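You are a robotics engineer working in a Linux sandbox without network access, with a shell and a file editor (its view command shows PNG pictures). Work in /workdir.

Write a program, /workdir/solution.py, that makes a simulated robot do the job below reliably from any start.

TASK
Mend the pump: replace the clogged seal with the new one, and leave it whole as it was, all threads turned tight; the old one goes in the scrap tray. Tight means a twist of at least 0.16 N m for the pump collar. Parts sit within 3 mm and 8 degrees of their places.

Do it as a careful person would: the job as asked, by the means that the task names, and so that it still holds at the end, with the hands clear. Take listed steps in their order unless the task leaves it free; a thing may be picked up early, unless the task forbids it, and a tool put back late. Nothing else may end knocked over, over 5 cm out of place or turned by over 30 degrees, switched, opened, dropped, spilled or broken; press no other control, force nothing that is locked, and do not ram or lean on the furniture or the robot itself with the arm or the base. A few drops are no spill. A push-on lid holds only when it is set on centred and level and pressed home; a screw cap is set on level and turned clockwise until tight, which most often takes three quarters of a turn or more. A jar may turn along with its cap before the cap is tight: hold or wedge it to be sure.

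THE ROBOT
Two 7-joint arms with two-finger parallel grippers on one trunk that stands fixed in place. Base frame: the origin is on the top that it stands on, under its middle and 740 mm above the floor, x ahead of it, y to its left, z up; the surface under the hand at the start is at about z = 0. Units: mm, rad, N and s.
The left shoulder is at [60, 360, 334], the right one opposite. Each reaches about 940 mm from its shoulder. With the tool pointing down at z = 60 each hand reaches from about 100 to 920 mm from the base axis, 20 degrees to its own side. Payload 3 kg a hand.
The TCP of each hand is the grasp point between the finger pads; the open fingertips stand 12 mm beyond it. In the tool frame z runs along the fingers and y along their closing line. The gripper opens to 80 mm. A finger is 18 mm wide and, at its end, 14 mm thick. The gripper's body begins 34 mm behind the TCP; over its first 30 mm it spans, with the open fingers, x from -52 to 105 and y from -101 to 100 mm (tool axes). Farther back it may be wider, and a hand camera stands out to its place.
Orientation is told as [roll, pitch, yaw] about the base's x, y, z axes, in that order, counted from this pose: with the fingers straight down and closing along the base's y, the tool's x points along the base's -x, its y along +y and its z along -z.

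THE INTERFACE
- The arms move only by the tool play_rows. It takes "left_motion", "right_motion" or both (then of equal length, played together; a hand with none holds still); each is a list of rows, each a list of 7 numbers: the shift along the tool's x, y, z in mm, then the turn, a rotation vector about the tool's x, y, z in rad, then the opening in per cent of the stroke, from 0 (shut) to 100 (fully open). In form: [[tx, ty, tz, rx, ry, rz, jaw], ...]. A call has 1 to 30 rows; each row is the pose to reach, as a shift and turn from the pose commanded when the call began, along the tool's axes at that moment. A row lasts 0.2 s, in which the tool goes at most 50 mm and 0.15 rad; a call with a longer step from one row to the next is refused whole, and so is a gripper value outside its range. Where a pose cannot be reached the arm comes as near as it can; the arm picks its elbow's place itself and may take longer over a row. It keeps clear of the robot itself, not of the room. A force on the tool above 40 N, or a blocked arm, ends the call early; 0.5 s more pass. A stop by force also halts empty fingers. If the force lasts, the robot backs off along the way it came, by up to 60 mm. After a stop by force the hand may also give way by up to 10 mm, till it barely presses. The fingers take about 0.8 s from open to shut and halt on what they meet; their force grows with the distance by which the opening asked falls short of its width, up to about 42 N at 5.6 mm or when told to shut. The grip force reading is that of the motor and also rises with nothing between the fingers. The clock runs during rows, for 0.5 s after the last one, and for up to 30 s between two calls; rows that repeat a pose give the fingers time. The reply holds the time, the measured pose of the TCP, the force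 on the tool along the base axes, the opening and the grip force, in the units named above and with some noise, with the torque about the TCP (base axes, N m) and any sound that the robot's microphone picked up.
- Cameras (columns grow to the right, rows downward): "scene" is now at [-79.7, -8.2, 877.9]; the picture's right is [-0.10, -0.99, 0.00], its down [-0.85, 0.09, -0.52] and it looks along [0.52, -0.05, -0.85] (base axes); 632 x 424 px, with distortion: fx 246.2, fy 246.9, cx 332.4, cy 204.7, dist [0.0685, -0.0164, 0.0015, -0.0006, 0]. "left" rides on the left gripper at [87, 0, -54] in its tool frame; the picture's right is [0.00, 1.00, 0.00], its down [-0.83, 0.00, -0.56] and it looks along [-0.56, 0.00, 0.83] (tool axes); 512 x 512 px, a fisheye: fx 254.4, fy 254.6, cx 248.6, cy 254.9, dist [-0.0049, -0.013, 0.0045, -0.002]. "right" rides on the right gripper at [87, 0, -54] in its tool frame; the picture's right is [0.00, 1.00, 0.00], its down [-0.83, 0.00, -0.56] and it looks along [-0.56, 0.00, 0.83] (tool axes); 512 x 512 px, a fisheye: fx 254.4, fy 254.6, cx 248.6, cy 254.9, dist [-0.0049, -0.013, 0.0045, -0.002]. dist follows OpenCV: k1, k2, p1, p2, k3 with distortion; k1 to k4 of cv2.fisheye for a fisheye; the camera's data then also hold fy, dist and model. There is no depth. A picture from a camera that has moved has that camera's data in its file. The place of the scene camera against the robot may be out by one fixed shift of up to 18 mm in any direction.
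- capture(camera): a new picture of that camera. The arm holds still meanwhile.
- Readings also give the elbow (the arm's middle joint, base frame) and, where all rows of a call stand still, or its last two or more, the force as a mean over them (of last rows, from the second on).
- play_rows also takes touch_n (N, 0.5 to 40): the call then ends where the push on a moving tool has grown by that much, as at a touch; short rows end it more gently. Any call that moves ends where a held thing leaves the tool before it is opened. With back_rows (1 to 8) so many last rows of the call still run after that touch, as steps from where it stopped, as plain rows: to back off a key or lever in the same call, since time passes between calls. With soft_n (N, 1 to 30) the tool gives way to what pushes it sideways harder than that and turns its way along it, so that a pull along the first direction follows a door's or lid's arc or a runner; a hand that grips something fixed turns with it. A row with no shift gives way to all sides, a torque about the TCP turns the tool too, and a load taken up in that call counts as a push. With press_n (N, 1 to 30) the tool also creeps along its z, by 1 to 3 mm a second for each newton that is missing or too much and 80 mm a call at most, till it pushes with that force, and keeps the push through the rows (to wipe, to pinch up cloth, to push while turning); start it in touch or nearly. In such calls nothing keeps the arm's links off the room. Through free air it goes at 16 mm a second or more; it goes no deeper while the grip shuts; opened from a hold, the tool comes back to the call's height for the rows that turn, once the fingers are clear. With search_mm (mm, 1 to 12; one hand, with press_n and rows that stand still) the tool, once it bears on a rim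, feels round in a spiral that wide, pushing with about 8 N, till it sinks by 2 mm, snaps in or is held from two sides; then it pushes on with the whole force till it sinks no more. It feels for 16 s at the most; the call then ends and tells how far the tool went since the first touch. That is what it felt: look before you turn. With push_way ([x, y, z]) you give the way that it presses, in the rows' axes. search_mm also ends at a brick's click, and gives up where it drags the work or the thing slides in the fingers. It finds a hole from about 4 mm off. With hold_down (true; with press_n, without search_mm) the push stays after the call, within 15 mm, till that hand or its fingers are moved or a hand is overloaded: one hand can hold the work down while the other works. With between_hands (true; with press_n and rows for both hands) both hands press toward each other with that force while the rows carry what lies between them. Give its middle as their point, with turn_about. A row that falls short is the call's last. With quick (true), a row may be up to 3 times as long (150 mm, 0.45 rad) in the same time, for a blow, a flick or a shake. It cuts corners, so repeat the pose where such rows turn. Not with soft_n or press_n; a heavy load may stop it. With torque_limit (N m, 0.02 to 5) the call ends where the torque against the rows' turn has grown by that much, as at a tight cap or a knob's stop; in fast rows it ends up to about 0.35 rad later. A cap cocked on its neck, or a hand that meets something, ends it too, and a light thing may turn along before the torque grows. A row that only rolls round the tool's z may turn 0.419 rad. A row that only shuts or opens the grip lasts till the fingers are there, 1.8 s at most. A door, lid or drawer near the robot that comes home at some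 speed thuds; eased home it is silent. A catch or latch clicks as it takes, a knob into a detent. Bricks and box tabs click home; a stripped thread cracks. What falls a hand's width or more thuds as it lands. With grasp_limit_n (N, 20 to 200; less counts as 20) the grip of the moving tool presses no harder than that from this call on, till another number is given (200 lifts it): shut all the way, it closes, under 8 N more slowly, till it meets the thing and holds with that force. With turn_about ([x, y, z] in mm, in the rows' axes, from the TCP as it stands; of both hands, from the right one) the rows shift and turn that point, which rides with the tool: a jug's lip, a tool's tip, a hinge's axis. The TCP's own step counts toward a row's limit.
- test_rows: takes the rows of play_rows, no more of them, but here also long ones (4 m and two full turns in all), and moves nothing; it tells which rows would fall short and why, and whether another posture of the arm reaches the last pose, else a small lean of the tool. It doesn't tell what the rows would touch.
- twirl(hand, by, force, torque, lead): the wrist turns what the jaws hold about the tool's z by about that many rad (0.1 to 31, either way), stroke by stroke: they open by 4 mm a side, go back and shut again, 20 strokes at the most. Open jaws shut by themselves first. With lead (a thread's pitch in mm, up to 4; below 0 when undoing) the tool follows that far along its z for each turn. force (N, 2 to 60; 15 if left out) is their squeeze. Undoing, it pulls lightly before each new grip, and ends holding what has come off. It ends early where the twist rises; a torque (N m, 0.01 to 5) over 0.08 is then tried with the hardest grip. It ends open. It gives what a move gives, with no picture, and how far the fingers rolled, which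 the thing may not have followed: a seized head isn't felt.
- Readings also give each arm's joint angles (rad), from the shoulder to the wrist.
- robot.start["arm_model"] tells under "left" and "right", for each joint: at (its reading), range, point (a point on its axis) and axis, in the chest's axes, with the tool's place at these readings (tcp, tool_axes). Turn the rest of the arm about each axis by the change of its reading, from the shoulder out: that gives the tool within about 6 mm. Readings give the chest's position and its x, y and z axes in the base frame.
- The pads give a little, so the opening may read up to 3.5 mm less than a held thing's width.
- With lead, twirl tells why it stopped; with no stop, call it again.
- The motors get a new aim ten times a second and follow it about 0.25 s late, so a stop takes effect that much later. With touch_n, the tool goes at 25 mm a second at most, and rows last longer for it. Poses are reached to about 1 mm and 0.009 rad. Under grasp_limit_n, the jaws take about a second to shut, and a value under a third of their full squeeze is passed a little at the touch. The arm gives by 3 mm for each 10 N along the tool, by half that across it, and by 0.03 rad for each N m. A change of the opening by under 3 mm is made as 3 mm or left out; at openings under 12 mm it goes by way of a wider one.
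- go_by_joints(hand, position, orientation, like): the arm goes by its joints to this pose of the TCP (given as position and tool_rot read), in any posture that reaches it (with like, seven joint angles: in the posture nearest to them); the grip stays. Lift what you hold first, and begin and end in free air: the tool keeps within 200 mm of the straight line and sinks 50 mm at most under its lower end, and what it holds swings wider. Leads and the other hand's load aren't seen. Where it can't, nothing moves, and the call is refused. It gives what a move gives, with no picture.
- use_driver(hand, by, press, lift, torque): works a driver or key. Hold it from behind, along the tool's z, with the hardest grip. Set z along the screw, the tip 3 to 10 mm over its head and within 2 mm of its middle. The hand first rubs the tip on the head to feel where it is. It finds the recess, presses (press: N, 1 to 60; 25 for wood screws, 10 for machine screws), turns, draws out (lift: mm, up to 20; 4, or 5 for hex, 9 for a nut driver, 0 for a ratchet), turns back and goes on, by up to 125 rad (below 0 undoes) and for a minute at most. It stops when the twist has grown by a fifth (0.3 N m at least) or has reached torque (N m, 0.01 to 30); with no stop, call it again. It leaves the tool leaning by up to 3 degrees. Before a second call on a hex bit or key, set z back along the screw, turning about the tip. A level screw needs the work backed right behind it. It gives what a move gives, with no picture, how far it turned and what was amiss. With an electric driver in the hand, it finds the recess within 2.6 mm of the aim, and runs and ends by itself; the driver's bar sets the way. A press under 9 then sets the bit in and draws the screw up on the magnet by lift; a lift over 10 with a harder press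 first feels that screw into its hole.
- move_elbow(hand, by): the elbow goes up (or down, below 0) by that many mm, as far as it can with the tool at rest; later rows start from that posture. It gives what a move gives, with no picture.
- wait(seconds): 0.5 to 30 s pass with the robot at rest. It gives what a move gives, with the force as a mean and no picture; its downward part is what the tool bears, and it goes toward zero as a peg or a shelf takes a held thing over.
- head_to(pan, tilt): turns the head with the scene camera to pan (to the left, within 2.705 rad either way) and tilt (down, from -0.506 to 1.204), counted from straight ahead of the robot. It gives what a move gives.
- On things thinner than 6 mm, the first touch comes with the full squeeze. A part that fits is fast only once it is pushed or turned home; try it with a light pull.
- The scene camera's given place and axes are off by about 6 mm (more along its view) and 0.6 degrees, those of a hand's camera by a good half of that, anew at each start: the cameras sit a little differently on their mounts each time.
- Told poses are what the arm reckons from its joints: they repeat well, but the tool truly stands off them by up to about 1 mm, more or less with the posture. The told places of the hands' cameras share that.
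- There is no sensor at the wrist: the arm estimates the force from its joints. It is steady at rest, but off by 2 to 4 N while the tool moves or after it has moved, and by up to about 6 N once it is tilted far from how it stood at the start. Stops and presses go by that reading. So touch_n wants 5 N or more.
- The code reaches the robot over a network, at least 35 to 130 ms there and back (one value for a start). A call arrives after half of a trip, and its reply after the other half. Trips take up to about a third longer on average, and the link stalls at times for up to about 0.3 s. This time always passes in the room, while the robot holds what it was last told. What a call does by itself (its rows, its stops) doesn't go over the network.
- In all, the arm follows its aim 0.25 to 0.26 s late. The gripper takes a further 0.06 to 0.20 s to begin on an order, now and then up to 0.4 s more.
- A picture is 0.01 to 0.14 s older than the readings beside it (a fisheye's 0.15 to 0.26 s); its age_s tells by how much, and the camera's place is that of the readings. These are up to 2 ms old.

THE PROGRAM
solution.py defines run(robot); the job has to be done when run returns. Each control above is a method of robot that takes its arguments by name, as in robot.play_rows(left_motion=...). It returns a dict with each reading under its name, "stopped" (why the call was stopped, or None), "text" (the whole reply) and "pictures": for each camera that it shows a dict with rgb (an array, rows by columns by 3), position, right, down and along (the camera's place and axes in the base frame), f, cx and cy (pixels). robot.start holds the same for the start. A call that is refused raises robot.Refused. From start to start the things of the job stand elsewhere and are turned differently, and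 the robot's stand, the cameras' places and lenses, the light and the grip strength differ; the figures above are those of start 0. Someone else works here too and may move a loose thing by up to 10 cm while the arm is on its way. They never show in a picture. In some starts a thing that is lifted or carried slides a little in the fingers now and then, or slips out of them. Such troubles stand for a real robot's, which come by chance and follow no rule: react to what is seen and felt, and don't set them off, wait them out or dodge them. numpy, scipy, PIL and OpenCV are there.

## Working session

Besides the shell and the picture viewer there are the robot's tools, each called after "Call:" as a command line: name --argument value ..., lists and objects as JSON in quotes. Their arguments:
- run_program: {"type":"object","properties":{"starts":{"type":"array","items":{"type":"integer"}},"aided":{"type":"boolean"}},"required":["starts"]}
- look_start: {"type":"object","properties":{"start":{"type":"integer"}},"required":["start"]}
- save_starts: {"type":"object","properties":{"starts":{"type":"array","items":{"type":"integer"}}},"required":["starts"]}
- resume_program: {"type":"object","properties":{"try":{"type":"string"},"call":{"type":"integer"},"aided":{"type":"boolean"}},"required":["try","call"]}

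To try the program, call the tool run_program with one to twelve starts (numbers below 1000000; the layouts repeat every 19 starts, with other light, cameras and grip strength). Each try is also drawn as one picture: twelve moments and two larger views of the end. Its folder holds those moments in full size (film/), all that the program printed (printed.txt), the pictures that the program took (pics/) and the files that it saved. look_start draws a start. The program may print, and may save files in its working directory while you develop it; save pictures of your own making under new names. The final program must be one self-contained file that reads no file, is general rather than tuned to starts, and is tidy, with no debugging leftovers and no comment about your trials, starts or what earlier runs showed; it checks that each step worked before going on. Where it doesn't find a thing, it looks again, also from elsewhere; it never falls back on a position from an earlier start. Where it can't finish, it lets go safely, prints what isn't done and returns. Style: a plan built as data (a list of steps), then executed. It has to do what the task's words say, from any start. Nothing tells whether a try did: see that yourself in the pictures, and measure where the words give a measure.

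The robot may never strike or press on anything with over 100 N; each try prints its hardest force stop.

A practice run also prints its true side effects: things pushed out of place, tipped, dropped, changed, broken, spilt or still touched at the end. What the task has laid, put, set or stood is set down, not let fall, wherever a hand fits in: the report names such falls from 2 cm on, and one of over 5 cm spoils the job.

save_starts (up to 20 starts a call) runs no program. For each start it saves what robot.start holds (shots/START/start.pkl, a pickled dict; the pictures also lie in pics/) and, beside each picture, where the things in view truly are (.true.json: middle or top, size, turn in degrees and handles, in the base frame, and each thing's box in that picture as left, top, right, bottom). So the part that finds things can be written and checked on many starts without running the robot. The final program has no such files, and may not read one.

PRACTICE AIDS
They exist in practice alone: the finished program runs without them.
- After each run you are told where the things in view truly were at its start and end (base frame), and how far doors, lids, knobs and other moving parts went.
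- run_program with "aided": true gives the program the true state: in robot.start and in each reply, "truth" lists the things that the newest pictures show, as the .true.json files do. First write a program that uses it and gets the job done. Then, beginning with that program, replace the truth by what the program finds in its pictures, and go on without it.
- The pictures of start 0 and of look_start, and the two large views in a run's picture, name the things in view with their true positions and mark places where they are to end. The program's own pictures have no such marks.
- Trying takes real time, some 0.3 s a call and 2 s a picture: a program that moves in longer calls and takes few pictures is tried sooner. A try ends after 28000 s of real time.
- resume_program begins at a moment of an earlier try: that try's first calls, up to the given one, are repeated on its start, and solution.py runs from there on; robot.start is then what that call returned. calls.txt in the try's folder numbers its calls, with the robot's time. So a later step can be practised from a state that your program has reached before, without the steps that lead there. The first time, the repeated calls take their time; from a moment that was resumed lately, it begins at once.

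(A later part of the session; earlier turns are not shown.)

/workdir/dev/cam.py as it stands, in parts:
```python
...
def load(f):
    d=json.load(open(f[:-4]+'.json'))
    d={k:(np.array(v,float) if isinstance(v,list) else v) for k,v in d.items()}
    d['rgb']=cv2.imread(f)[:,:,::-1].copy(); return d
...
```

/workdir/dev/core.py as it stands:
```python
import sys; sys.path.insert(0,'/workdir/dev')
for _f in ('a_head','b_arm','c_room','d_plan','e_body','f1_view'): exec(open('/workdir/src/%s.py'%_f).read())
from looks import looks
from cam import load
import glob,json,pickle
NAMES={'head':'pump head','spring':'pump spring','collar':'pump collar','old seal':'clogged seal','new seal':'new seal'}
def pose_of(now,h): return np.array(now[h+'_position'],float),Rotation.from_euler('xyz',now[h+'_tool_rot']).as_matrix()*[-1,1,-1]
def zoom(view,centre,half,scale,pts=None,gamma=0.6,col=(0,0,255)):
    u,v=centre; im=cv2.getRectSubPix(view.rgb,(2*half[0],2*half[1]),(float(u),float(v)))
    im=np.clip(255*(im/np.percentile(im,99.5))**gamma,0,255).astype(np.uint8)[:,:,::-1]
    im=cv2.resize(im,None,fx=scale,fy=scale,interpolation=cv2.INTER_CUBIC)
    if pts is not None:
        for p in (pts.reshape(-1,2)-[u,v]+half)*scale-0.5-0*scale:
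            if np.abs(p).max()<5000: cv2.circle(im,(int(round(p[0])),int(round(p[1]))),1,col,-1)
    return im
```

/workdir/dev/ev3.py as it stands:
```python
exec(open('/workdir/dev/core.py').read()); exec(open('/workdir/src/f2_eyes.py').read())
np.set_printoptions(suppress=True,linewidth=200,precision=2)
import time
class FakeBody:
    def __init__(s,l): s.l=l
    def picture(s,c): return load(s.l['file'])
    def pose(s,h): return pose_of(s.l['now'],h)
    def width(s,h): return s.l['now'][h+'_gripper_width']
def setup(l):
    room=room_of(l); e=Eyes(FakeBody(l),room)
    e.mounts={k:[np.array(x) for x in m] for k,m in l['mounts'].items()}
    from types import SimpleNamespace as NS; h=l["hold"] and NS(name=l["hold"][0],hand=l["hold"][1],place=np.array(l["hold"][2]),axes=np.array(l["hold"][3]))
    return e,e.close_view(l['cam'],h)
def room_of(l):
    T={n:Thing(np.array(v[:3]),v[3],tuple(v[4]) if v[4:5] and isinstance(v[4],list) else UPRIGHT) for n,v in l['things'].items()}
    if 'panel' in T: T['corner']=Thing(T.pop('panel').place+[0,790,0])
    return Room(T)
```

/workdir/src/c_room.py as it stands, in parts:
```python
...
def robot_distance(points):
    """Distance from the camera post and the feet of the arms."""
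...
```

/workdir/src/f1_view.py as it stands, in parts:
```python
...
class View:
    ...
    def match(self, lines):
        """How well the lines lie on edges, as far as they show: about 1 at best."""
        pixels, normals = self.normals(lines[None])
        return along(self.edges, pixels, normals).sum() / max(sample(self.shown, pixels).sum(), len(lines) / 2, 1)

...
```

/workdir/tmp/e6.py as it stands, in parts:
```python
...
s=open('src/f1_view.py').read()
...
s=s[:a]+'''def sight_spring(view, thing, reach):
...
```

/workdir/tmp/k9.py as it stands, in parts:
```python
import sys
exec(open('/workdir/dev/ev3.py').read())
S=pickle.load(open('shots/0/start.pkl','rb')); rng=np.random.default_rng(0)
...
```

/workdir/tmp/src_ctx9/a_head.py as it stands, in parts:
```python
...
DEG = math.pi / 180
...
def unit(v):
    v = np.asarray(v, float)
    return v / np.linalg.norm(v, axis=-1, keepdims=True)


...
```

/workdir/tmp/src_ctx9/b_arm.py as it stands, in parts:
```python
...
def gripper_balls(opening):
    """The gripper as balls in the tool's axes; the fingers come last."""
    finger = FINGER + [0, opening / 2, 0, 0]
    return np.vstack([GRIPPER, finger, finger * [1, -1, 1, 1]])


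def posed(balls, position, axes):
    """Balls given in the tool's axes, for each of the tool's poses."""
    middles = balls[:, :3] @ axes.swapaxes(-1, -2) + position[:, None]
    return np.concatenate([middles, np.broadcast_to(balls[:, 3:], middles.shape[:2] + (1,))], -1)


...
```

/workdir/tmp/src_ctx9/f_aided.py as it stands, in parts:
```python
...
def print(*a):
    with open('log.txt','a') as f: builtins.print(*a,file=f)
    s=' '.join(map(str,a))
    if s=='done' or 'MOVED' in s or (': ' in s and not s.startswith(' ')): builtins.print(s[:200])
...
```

```bash
cd /workdir; export OMP_NUM_THREADS=1; cat > tmp/k10.py <<'E'
import re
exec(open('/workdir/dev/ev3.py').read())
D=json.load(open('runs/040_start386/probe.json')); b=gripper_balls(80); from collections import Counter
print(Counter(re.sub(r'[-\d.]+','N',d['t'][:95]) for d in D).most_common(8))
rows=[]
for d in D:
    m=re.match(r"right hand would fall short: row 2 \(row 2: the arm would meet the robot's body; short by ([\d.]+) mm and ([\d.]+) rad",d['t'])
    a,c=np.array(d['pts']); ax=np.array(d['ax'])
    if m: p=c+unit(a-c)*float(m[1])
    elif 'fall short' not in d['t']: p=c
    else: continue
    B=posed(b,p[None],ax[None])[0]; s=robot_distance(B[:,:3])-B[:,3]; i=s.argmin()
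    rows.append((round(math.asin(-ax[2,0])/DEG),bool(m),round(s[i],1),b[i].round().tolist(),B[i,:3].round().tolist(),round(math.atan2(c[1],c[0])/DEG),m and m[2]))
for r in sorted(rows)[::2]: print(*r)
E
python3 tmp/k10.py
```

```text
[('right hand would fall short: row N, N (row N: joint N at its end (N is at the shoulder); short ', 104), ("right hand would fall short: row N (row N: the arm would meet the robot's body; short by N m", 73), ('right hand would fall short: row N, N (row N: joint N, N at its end (N is at the shoulder); sho', 28), ('every row is in reach', 23), ("right hand would fall short: row N (row N: the arm would meet the robot's body; short by N mm", 21), ("right hand would fall short: row N, N (row N: the arm would meet the robot's body; short by N", 11)]
-51 False -7.8 [48.0, 0.0, -76.0, 12.0] [73.0, -31.0, 105.0] -21 None
-51 False -6.6 [48.0, 0.0, -76.0, 12.0] [75.0, -22.0, 105.0] -11 None
-51 False -5.1 [48.0, 0.0, -76.0, 12.0] [77.0, -23.0, 105.0] -13 None
-51 False -4.0 [48.0, 0.0, -76.0, 12.0] [78.0, -7.0, 105.0] 0 None
-51 False -2.8 [48.0, 0.0, -76.0, 12.0] [70.0, 37.0, 105.0] 29 None
-51 False -0.1 [48.0, 0.0, -76.0, 12.0] [70.0, -40.0, 105.0] -34 None
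-51 False 2.4 [88.0, 0.0, -62.0, 20.0] [36.0, -26.0, 127.0] -36 None
-51 True -5.3 [0.0, -47.0, 3.0, 9.0] [42.0, -41.0, 18.0] 3 0.0
-51 True -4.8 [0.0, -47.0, 3.0, 9.0] [43.0, -41.0, 18.0] 4 0.0
-51 True -4.2 [0.0, -47.0, 3.0, 9.0] [51.0, -23.0, 18.0] 21 0.0
-51 True -4.0 [0.0, 47.0, 3.0, 9.0] [56.0, -5.0, 18.0] -50 0.0
-51 True -3.7 [0.0, -47.0, 3.0, 9.0] [52.0, -22.0, 18.0] 21 0.0
-51 True -3.1 [0.0, 47.0, 3.0, 9.0] [48.0, 31.0, 18.0] -17 0.0
-51 True -2.7 [0.0, -47.0, 3.0, 9.0] [53.0, -21.0, 18.0] 24 0.0
-51 True -1.9 [0.0, -47.0, 3.0, 9.0] [28.0, -51.0, 18.0] -16 0.0
-51 True -0.4 [0.0, 47.0, 3.0, 9.0] [40.0, 46.0, 18.0] 2 0.0
-42 False -8.4 [48.0, 0.0, -76.0, 12.0] [65.0, -17.0, 109.0] -19 None
-42 False -8.4 [48.0, 0.0, -76.0, 12.0] [66.0, 3.0, 109.0] 1 None
-42 False -8.4 [48.0, 0.0, -76.0, 12.0] [66.0, 11.0, 109.0] 5 None
-42 False -8.4 [48.0, 0.0, -76.0, 12.0] [68.0, 13.0, 109.0] 15 None
-42 False -6.3 [11.0, -28.0, -53.0, 20.0] [76.0, 22.0, 67.0] 42 None
-42 True -8.4 [48.0, 0.0, -76.0, 12.0] [64.0, -28.0, 109.0] -21 0.0
-42 True -8.4 [48.0, 0.0, -76.0, 12.0] [65.0, -27.0, 109.0] -25 0.0
-42 True -8.4 [48.0, 0.0, -76.0, 12.0] [66.0, 25.0, 109.0] 24 0.0
-42 True -8.4 [48.0, 0.0, -76.0, 12.0] [69.0, -3.0, 109.0] 0 0.0
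-42 True -8.4 [48.0, 0.0, -76.0, 12.0] [70.0, -0.0, 109.0] -2 0.0
-42 True -7.9 [48.0, 0.0, -76.0, 12.0] [72.0, -28.0, 109.0] -30 0.0
-42 True -7.6 [48.0, 0.0, -76.0, 12.0] [62.0, 31.0, 109.0] 25 0.0
-42 True -6.6 [48.0, 0.0, -76.0, 12.0] [74.0, 2.0, 109.0] 8 0.0
-42 True -6.1 [0.0, -47.0, 3.0, 9.0] [45.0, -37.0, 18.0] 5 0.0
-42 True -5.5 [11.0, 28.0, -53.0, 20.0] [78.0, -25.0, 67.0] -42 0.0
-42 True -5.4 [0.0, 47.0, 3.0, 9.0] [45.0, 39.0, 18.0] 1 0.0
-42 True -4.3 [0.0, 47.0, 3.0, 9.0] [51.0, 23.0, 18.0] -21 0.0
-42 True -4.2 [11.0, 28.0, -53.0, 20.0] [80.0, -17.0, 67.0] -36 0.0
-42 True -3.9 [0.0, -47.0, 3.0, 9.0] [56.0, -6.0, 18.0] 40 0.0
-42 True -3.4 [0.0, 47.0, 3.0, 9.0] [54.0, -16.0, 18.0] -64 0.0
-42 True -3.2 [0.0, 47.0, 3.0, 9.0] [54.0, 17.0, 18.0] -29 0.0
-42 True -2.7 [0.0, 47.0, 3.0, 9.0] [37.0, 44.0, 18.0] 3 0.0
-42 True -0.8 [11.0, 28.0, -53.0, 20.0] [79.0, -40.0, 67.0] -44 0.0
-30 True -12.1 [11.0, -28.0, -53.0, 20.0] [72.0, -25.0, 71.0] 7 0.0
-30 True -10.8 [11.0, 55.0, -53.0, 20.0] [75.0, -20.0, 71.0] -65 0.0
-30 True -9.8 [11.0, -28.0, -53.0, 20.0] [68.0, -35.0, 71.0] 2 0.0
-30 True -7.3 [88.0, 0.0, -62.0, 20.0] [20.0, 27.0, 118.0] 42 0.0
-30 True -7.3 [88.0, 0.0, -62.0, 20.0] [27.0, -22.0, 118.0] -16 0.0
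-30 True -7.3 [88.0, 0.0, -62.0, 20.0] [31.0, 2.0, 118.0] 10 0.0
-30 True -7.3 [88.0, 0.0, -62.0, 20.0] [32.0, -14.0, 118.0] 8 0.0
-30 True -7.3 [88.0, 0.0, -62.0, 20.0] [32.0, -8.0, 118.0] 5 0.0
-30 True -7.3 [88.0, 0.0, -62.0, 20.0] [33.0, 6.0, 118.0] -22 0.0
-30 True -7.3 [88.0, 0.0, -62.0, 20.0] [34.0, -10.0, 118.0] -44 0.0
-30 True -7.3 [88.0, 0.0, -62.0, 20.0] [34.0, 5.0, 118.0] -16 0.0
-30 True -7.3 [88.0, 0.0, -62.0, 20.0] [35.0, -0.0, 118.0] -32 0.0
-30 True -7.3 [88.0, 0.0, -62.0, 20.0] [35.0, 11.0, 118.0] -6 0.0
-30 True -7.3 [88.0, 0.0, -62.0, 20.0] [38.0, 13.0, 118.0] -14 0.0
-30 True -7.3 [88.0, 0.0, -62.0, 20.0] [59.0, 28.0, 118.0] 4 0.0
-30 True -7.0 [88.0, 0.0, -62.0, 20.0] [15.0, -31.0, 118.0] -58 0.0
-30 True -6.3 [88.0, 0.0, -62.0, 20.0] [17.0, -33.0, 118.0] -33 0.0
-30 True -5.1 [11.0, 28.0, -53.0, 20.0] [83.0, -28.0, 71.0] -41 0.0
30 True -24.2 [-37.0, -6.0, -57.0, 16.0] [52.0, -20.0, 88.0] -26 0.0
30 True -16.9 [-37.0, 6.0, -57.0, 16.0] [69.0, -15.0, 88.0] -4 0.0
```

```bash
cd /workdir && cat mk.sh && wc -l src/*.py && cat src/a_head.py src/b_arm.py src/c_room.py
```

```text
#!/bin/bash
cd /workdir; cat src/a_head.py src/b_arm.py src/c_room.py src/d_plan.py src/e_body.py src/f1_view.py src/f2_eyes.py src/g_job.py "$@" > solution.py; python3 -m py_compile solution.py && wc -l solution.py
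    88 src/a_head.py
   132 src/b_arm.py
   173 src/c_room.py
   430 src/d_plan.py
   142 src/e_body.py
   339 src/f1_view.py
   151 src/f2_eyes.py
    78 src/f_aided.py
   482 src/g_job.py
    84 src/z_dev.py
    25 src/z_drop.py
    21 src/z_drop2.py
    17 src/z_lie.py
    19 src/z_res.py
     6 src/z_t1.py
    17 src/z_t2.py
  2204 total
"""Mend the pump: take it apart, scrap the clogged seal, fit the new one and rebuild it.

Lengths are in mm, angles in rad and forces in N; places are in the robot's base frame.
"""
import itertools
import math
from contextlib import suppress
from dataclasses import dataclass, field, replace
from functools import cached_property, partial
from operator import itemgetter

import cv2
import numpy as np
from scipy.spatial.transform import Rotation

HANDS = ("left", "right")
UP = np.array([0.0, 0.0, 1.0])
DEG = math.pi / 180


class Trouble(Exception):
    """A step did not work; the text says how."""


# ------------------------------------------------------------------ geometry

def unit(v):
    v = np.asarray(v, float)
    return v / np.linalg.norm(v, axis=-1, keepdims=True)


def wrap(angle):
    return (angle + math.pi) % math.tau - math.pi


def turned(vector):
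    return Rotation.from_rotvec(vector).as_matrix()


def about_z(angle):
    return turned(np.multiply.outer(angle, UP))


def heading(axes):
    """The way that the first of the axes points, seen from above."""
    return math.atan2(axes[1, 0], axes[0, 0])


def facing(yaw, pitch=0.0, roll=0.0):
    """Tool axes with the camera toward yaw; pitch lowers the camera, roll slants the closing line."""
    angles = np.stack(np.broadcast_arrays(pitch, roll, yaw), -1)
    return Rotation.from_euler("yxz", angles).as_matrix() * [1, -1, -1]


def combinations(*values):
    return np.array(list(itertools.product(*values)), float).T


def box_distance(points, middle, half, yaw=0.0, rounding=0.0):
    x, y, z = np.moveaxis(np.abs((points - middle) @ about_z(yaw)) - half + rounding, -1, 0)
    outside = np.sqrt(np.maximum(x, 0) ** 2 + np.maximum(y, 0) ** 2 + np.maximum(z, 0) ** 2)
    return outside + np.minimum(np.maximum(np.maximum(x, y), z), 0) - rounding


def rod_distance(points, start, end, radius):
    way = np.subtract(end, start)
    share = np.clip((points - start) @ way / (way @ way), 0, 1)
    return np.linalg.norm(points - start - share[..., None] * way, axis=-1) - radius


def column_distance(points, place, radius, top):
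    side = np.hypot(points[..., 0] - place[0], points[..., 1] - place[1]) - radius
    above = points[..., 2] - top
    return np.hypot(np.maximum(side, 0), np.maximum(above, 0)) + np.minimum(np.maximum(side, above), 0)


def gaps(balls, others):
    """Least gap between each set of balls (x, y, z, radius) and each of the other sets."""
    flat = others.reshape(-1, 4).astype(np.float32)
    least = []
    for chunk in np.array_split(balls.astype(np.float32), 1 + len(balls) * len(others) // 400):
        own = chunk.reshape(-1, 4)
        square = (own[:, :3] ** 2).sum(1)[:, None] + (flat[:, :3] ** 2).sum(1) - 2 * own[:, :3] @ flat[:, :3].T
        gap = np.sqrt(np.maximum(square, 0)) - own[:, 3:] - flat[:, 3]
        least.append(gap.reshape(len(chunk), balls.shape[1], len(others), others.shape[1]).min((1, 3)))
    return np.concatenate(least)


# ------------------------------------------------------------------ the arms

GRIPPER = np.array(
    [(x, y, z, 20) for x in (-11, 11) for y in np.linspace(-83, 83, 7) for z in (-53, -86)]
    + [(-37, y, z, 16) for y in (-6, 6) for z in (-57, -70)]
    + [(48, 0, -76, 12), (68, 0, -72, 13), (88, 0, -62, 20), (97, 0, -67, 20)]
    + [(0, y, -137, 33) for y in (-62, 62)], float)
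FINGER = np.array([(0, 7, 3, 9), (0, 11, -10, 11), (0, 16, -24, 12)], float)
JOINT_SPARE = np.array([0.15, 0.15, 0.15, 0.07, 0.15, 0.12, 0.15])


def gripper_balls(opening):
    """The gripper as balls in the tool's axes; the fingers come last."""
    finger = FINGER + [0, opening / 2, 0, 0]
    return np.vstack([GRIPPER, finger, finger * [1, -1, 1, 1]])


def posed(balls, position, axes):
    """Balls given in the tool's axes, for each of the tool's poses."""
    middles = balls[:, :3] @ axes.swapaxes(-1, -2) + position[:, None]
    return np.concatenate([middles, np.broadcast_to(balls[:, 3:], middles.shape[:2] + (1,))], -1)


class Arm:
    """Kinematics and outline of one arm; the methods take a batch of postures."""

    def __init__(self, model, chest):
        self.at, self.range = np.array(model["at"]), np.array(model["range"])
        self.point, self.axis = np.array(model["point"]) + chest, unit(model["axis"])
        self.tcp = np.array(model["tcp"]) + chest
        self.axes = Rotation.from_matrix(np.array(model["tool_axes"]).T).as_matrix()
        self.crosses = [np.cross(np.eye(3), axis) for axis in self.axis]
        self.shoulder, upper, elbow, wrist = self.point[1:5]
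        self.side = np.sign(self.shoulder[1])
        upper = unit(upper - self.shoulder)
        fore = self.axis[4] * np.sign(self.axis[4] @ (wrist - elbow))
        inward, tool = -self.side * self.axis[5], self.axes[:, 2]
        rods = [
            (1, self.shoulder, -230 * UP, -60 * UP, 62, 4),
            (2, self.shoulder, -72 * self.axis[1], 72 * self.axis[1], 60, 3),
            (2, self.shoulder, 70 * upper, 230 * upper, 60, 4),
            (3, elbow, -62 * self.axis[3], 62 * self.axis[3], 58, 3),
            (4, wrist, -330 * fore, -210 * fore, 58, 3),
            (5, wrist, 55 * inward - 170 * fore, 75 * inward - 110 * fore, 36, 2),
            (5, wrist, 85 * inward - 60 * fore, 85 * inward, 42, 2),
            (6, wrist, 45 * inward, 0 * inward, 52, 2),
            (6, self.tcp, -259 * tool, -259 * tool, 42, 1),
            (6, self.tcp, -217 * tool, -140 * tool, 48, 3)]
        self.link = np.array([rod[0] for rod in rods for _ in range(rod[-1])])
        self.middle = np.vstack([at + np.linspace(a, b, n) for _, at, a, b, _, n in rods])
        self.radius = np.array([radius for *_, radius, n in rods for _ in range(n)], float)

    def frames(self, q):
        axes, origins = np.empty((len(q), 8, 3, 3)), np.zeros((len(q), 8, 3))
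        axes[:, 0] = np.eye(3)
        for i, cross in enumerate(self.crosses):
            angle = (q[:, i] - self.at[i])[:, None, None]
            axes[:, i + 1] = axes[:, i] @ (np.eye(3) + np.sin(angle) * cross + (1 - np.cos(angle)) * (cross @ cross))
            origins[:, i + 1] = origins[:, i] + (axes[:, i] - axes[:, i + 1]) @ self.point[i]
        return axes, origins

    def tool(self, q):
        axes, origins = self.frames(q)
        return axes[:, 7] @ self.tcp + origins[:, 7], axes[:, 7] @ self.axes

    def balls(self, q, hand):
        """The outline of the arm, followed by the given balls that ride on its tool."""
        axes, origins = self.frames(q)
        middles = np.einsum("nkij,kj->nki", axes[:, self.link], self.middle) + origins[:, self.link]
        arm = np.concatenate([middles, np.broadcast_to(self.radius[:, None], middles.shape[:2] + (1,))], -1)
        return np.concatenate([arm, posed(hand, axes[:, 7] @ self.tcp + origins[:, 7], axes[:, 7] @ self.axes)], 1)

    def spare(self, q):
        """How far the joints stay from the limits that are kept to."""
        return (np.minimum(q - self.range[:, 0], self.range[:, 1] - q) - JOINT_SPARE).min(-1)

    def solve(self, position, axes, q, rounds=8, keep=None):
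        """Move the postures q to the poses by the least joint motion; tell which got there.

        With keep, the joints stay that much inside the limits that are kept to.
        """
        q, error = np.array(q, float), np.full(len(q), np.inf)
        position, axes = np.broadcast_to(position, (len(q), 3)), np.broadcast_to(axes, (len(q), 3, 3))
        inside = JOINT_SPARE + (-np.inf if keep is None else keep)
        low, high = self.range[:, 0] + inside, self.range[:, 1] - inside
        busy = np.arange(len(q))
        for _ in range(rounds):
            links, origins = self.frames(q[busy])
            tcp = links[:, 7] @ self.tcp + origins[:, 7]
            twist = Rotation.from_matrix(axes[busy] @ (links[:, 7] @ self.axes).swapaxes(1, 2)).as_rotvec()
            miss = np.hstack([(position[busy] - tcp) / 300, twist])
            error[busy] = np.abs(miss).max(1)
            ways = np.einsum("nkij,kj->nki", links[:, :7], self.axis)
            points = np.einsum("nkij,kj->nki", links[:, :7], self.point) + origins[:, :7]
            jacobian = np.concatenate([np.cross(ways, tcp[:, None] - points) / 300, ways], 2)
            for _ in range(1 if keep is None else 2):
                square = jacobian.swapaxes(1, 2) @ jacobian + 3e-4 * np.eye(6)
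                step = (jacobian @ np.linalg.solve(square, miss[..., None]))[..., 0]
                jacobian[((q[busy] <= low) & (step < 0)) | ((q[busy] >= high) & (step > 0))] = 0
            step *= 0.45 / np.maximum(np.abs(step).max(1, keepdims=True), 0.45)
            q[busy] = np.clip(q[busy] + step, low, high)
            busy = busy[error[busy] > 1e-3]
            if not len(busy):
                break
        return q, error < 2e-3

    def postures(self, position, axes, random):
        """One posture for each pose, sought from a random elbow and wrist."""
        n = len(axes)
        wrist = position - 207 * axes[:, :, 2] - self.shoulder
        heading = -self.side * np.arctan2(wrist[:, 1], wrist[:, 0])
        swing = random.normal(0, 0.6, n)
        roll = np.where(random.random(n) < 0.6, random.normal(0, 0.6, n), random.uniform(-2.6, 2.6, n))
        q = np.column_stack([heading + swing, random.normal(0, 0.3, n), -swing, np.full(n, 2.6),
                             roll, 0.9 - 0.25 * np.abs(roll), np.zeros(n)])
        left = self.tool(q)[1].swapaxes(1, 2) @ axes
        spin = np.arctan2(left[:, 1, 0] - left[:, 0, 1], left[:, 0, 0] + left[:, 1, 1])
        centre = self.range[6].mean()
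        q[:, 6] = centre + wrap(spin * (self.axis[6] @ self.axes[:, 2]) - centre + random.normal(0, 0.3, n))
        return self.solve(position, axes, q, rounds=30, keep=0.06)

    def follow(self, q, shift, spin=0.0, steps=4):
        """The postures along a straight shift and a turn about the vertical, and where they are sound."""
        position, axes = self.tool(q)
        path, sound = [q], [np.ones(len(q), bool)]
        for share in np.linspace(0, 1, steps + 1)[1:]:
            q, there = self.solve(position + share * shift, about_z(share * spin) @ axes, q)
            sound.append(sound[-1] & there & (self.spare(q) > 0) & (np.abs(q - path[-1]).max(1) < 0.8))
            path.append(q)
        return np.stack(path, 1), np.stack(sound, 1)


# ------------------------------------------------------------------ the things

UPRIGHT, ON_SIDE, UPSIDE_DOWN = (0, 0), (90, 0), (180, 90)    # degrees of tilt, and of twist about the own axis


@dataclass(frozen=True)
class Part:
    """A round part of the pump; its heights count from its underside."""
    rings: tuple         # (radius, from, to) of each cylinder that it is made of, and of circles on its ends
    lies: tuple          # the ways in which it can rest when it is not upright
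    grip: float          # height of the TCP in a grasp
    seat: float          # height of its underside over the table when it is in the pump
    squeeze: float
    proud: float = 0.0   # how much higher it rests there before it is pressed or turned home
    spout: float = 0.0   # how far a spout stands out from the axis

    @property
    def radius(self):
        return max(ring[0] for ring in self.rings)

    @property
    def height(self):
        return self.rings[-1][2]

    @property
    def lopsided(self):
        """How far from the axis the middle of its length is, with the spout."""
        return max(self.spout - self.radius, 0) / 2

    @property
    def overlap(self):
        """How far it can slide down in the fingers before it leaves them."""
        return self.height - self.grip + 12

    def opening(self, fallen=False, spare=16):
        """How far the fingers open for it; one that has fallen may lie between them any way round."""
        span = max(math.hypot(2 * self.radius, self.height), self.radius + self.spout) if fallen else 2 * self.radius
        return min(span + spare, 80)

    def balls(self, foot, axes):
        """The part as balls, with the middle of its underside at foot."""
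        balls = [(0, 0, self.height / 2, math.hypot(self.radius, self.height / 2))]
        if self.spout:
            balls += [(self.spout - back, 0, self.grip, 9) for back in (20, 6)]
        return posed(np.array(balls, float), foot[None], axes[None])[0]

    def depth(self, axes):
        """How far it reaches down from its middle when it is turned to these axes."""
        across, up = np.hypot(axes[..., 0, 2:], axes[..., 1, 2:]), axes[..., 2, 2:]
        return np.max([radius * across + (self.height / 2 - end) * up for radius, *ends in self.rings for end in ends], 0)

    def foot(self, place, axes):
        """Where the middle of its underside is when it rests on a place, turned to these axes."""
        return place + self.depth(axes) * UP - self.height / 2 * axes[..., 2]


SEAL = Part(((5.3, 0, 0), (8.5, 0, 6), (13, 6, 16), (5.3, 16, 16)), ((50, 0), ON_SIDE, UPSIDE_DOWN),
            grip=20.0, seat=101, squeeze=20)
PARTS = {
    "head": Part(((3.9, 0, 0), (14.2, 0, 16), (17.2, 16, 19.5), (15.4, 22, 22)), ((79, 77), (79, -77), UPSIDE_DOWN),
                 grip=18.5, seat=143, squeeze=200, proud=6.5, spout=52),
    "spring": Part(((9, 0, 22),), (ON_SIDE,), grip=16.0, seat=120, squeeze=20),
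    "collar": Part(((18.6, 0, 0), (22, 0, 40), (5.5, 40, 40)), (ON_SIDE, UPSIDE_DOWN),
                   grip=41.0, seat=80, squeeze=200, proud=9.0),
    "old seal": SEAL,
    "new seal": SEAL,
}
BARREL = ((17.5, 91, 92.5), (12, 92.5, 107), (9.5, 107, 107),    # flange, tube and bore
          (5, 100, 143), (2.8, 152, 152))                        # plunger and its tip
JUG_HALF = np.array([55, 55, 36.0])
TRAY_HALF, TRAY_FLOOR = np.array([55, 45, 12.5]), 4.0
LEAFLET_WIDTH, LEAFLET_DEPTH, LEAFLET_LENGTH, LEAFLET_LEAN = 420.0, 193.0, 306.0, 30 * DEG
PLUNGER_TOP, PLUNGER_PLAY = 152.0, 28.0
TALLEST = 280.0          # nothing on the table reaches higher
CLEAR = PLUNGER_TOP + 22  # from this height on, fingers and parts may travel over the pump
CORNER = (450, 790, 0)   # where the bench's back panel meets the wall, from the jug, which is bolted down
BERTHS = {"leaflet": 16, "corner": 15, "robot": 10, "tray": 6, "plunger": 0}    # 4 for the other things
LEAD = 3.0 / math.tau    # how far the collar's thread rises for each rad


@dataclass
class Thing:
    place: np.ndarray    # the middle of what it rests on
    yaw: float = 0.0
    lie: tuple = UPRIGHT  # a part that has fallen tilts toward its yaw

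    @property
    def axes(self):
        return about_z(self.yaw) @ Rotation.from_euler("YZ", self.lie, degrees=True).as_matrix()

    @property
    def fallen(self):
        return self.lie != UPRIGHT

    @property
    def on_side(self):
        return self.lie not in (UPRIGHT, UPSIDE_DOWN)

    @property
    def site(self):
        """What a part stands on."""
        return ("table", "tray", "jug", "pump")[np.searchsorted((2, 50, 76), self.place[2])]


def robot_distance(points):
    """Distance from the camera post and the feet of the arms."""
    side = np.abs(points * [0, 1, 0]) + points * [1, 0, 1]
    return np.min([box_distance(side, (0, 0, 92), (70, 28, 13)), box_distance(side, (0, 0, 40), (42, 37, 48)),
                   column_distance(side, (0, 0), 51, 40), rod_distance(side, (-8, 0, 100), (-160, 0, 820), 21),
                   rod_distance(side, (-160, 0, 850), (-110, 0, 860), 80),
                   box_distance(side, (20, 360, 0), (115, 95, 22), rounding=15),
                   column_distance(side, (60, 360), 96, 147),
                   box_distance(side, (20, 360, 0), (110, 78, 110), rounding=45)], 0)


@dataclass
class Room:
    """What stands where, and how much room that leaves."""
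    things: dict = field(default_factory=dict)
    caution: float = 1.0    # the share of their berths that the things are given

    def without(self, name):
        return Room({key: thing for key, thing in self.things.items() if key != name}, self.caution)

    def floor(self, place):
        """The place on the table, in the tray or on the jug that lies under the given one."""
        place = place * [1, 1, 0]
        if self.distances("jug", place + JUG_HALF * UP) < 0:
            return place + 2 * JUG_HALF * UP
        return place + TRAY_FLOOR * UP * (self.distances("tray", place + TRAY_HALF * UP) < -6)

    def spare(self, points):
        """Distance of the points from each thing, less the berth that it is given."""
        return {name: self.distances(name, points) - self.caution * BERTHS.get(name, 4) for name in (*self.things, "robot")}

    def distances(self, name, points):
        if name == "robot":
            return robot_distance(points)
        place, yaw = self.things[name].place, self.things[name].yaw
        if name == "jug":
            body = box_distance(points, place + JUG_HALF * UP, JUG_HALF, yaw, 10)
            frame = box_distance(points, place, (64, 64, 18), yaw)
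            tabs = box_distance(points, place, (14, 84, 6), yaw)
            return np.min([body, frame, tabs, column_distance(points, place, 30, 78)], 0)
        if name == "plunger":
            return np.minimum(column_distance(points, place, 22, 120), column_distance(points, place, 5, PLUNGER_TOP))
        if name == "tray":
            return box_distance(points, place + TRAY_HALF * UP, TRAY_HALF, yaw)
        if name == "leaflet":
            points = (points - place) @ about_z(yaw) + [LEAFLET_DEPTH / 2, 0, 0]
            board = box_distance(points @ turned([0, LEAFLET_LEAN, 0]), (3, 0, LEAFLET_LENGTH / 2), (3, LEAFLET_WIDTH / 2, LEAFLET_LENGTH / 2))
            foot = box_distance(points, (LEAFLET_DEPTH / 2, 0, 0), (LEAFLET_DEPTH / 2, LEAFLET_WIDTH / 2, 0))
            return np.minimum(board, foot + 12)    # the flat foot needs hardly any berth
        if name == "corner":
            return (place - points)[..., :2].min(-1)
        if name == "unseen":
            return points[..., 2] - place[2]
        part, axes = PARTS[name], self.things[name].axes
        points = (points - place - part.depth(axes) * UP) @ axes
        distance = column_distance(np.abs(points), (0, 0), part.radius, part.height / 2)
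        if part.spout:
            distance = np.minimum(distance, rod_distance(points, 6 * UP, (part.spout - 5, 0, 6), 7))
        return distance

    def slack(self, balls, touch=(), loose=0):
        """Room to spare between each set of balls and each thing; the last `loose` balls may meet those in touch."""
        points, radii = balls[..., :3], balls[..., 3]
        spare = dict(self.spare(points), table=points[..., 2] - 2)
        for name in set(touch) & set(spare):
            spare[name][:, balls.shape[1] - loose:] = np.inf
        return np.column_stack([(distance - radii).min(1) for distance in spare.values()])
```

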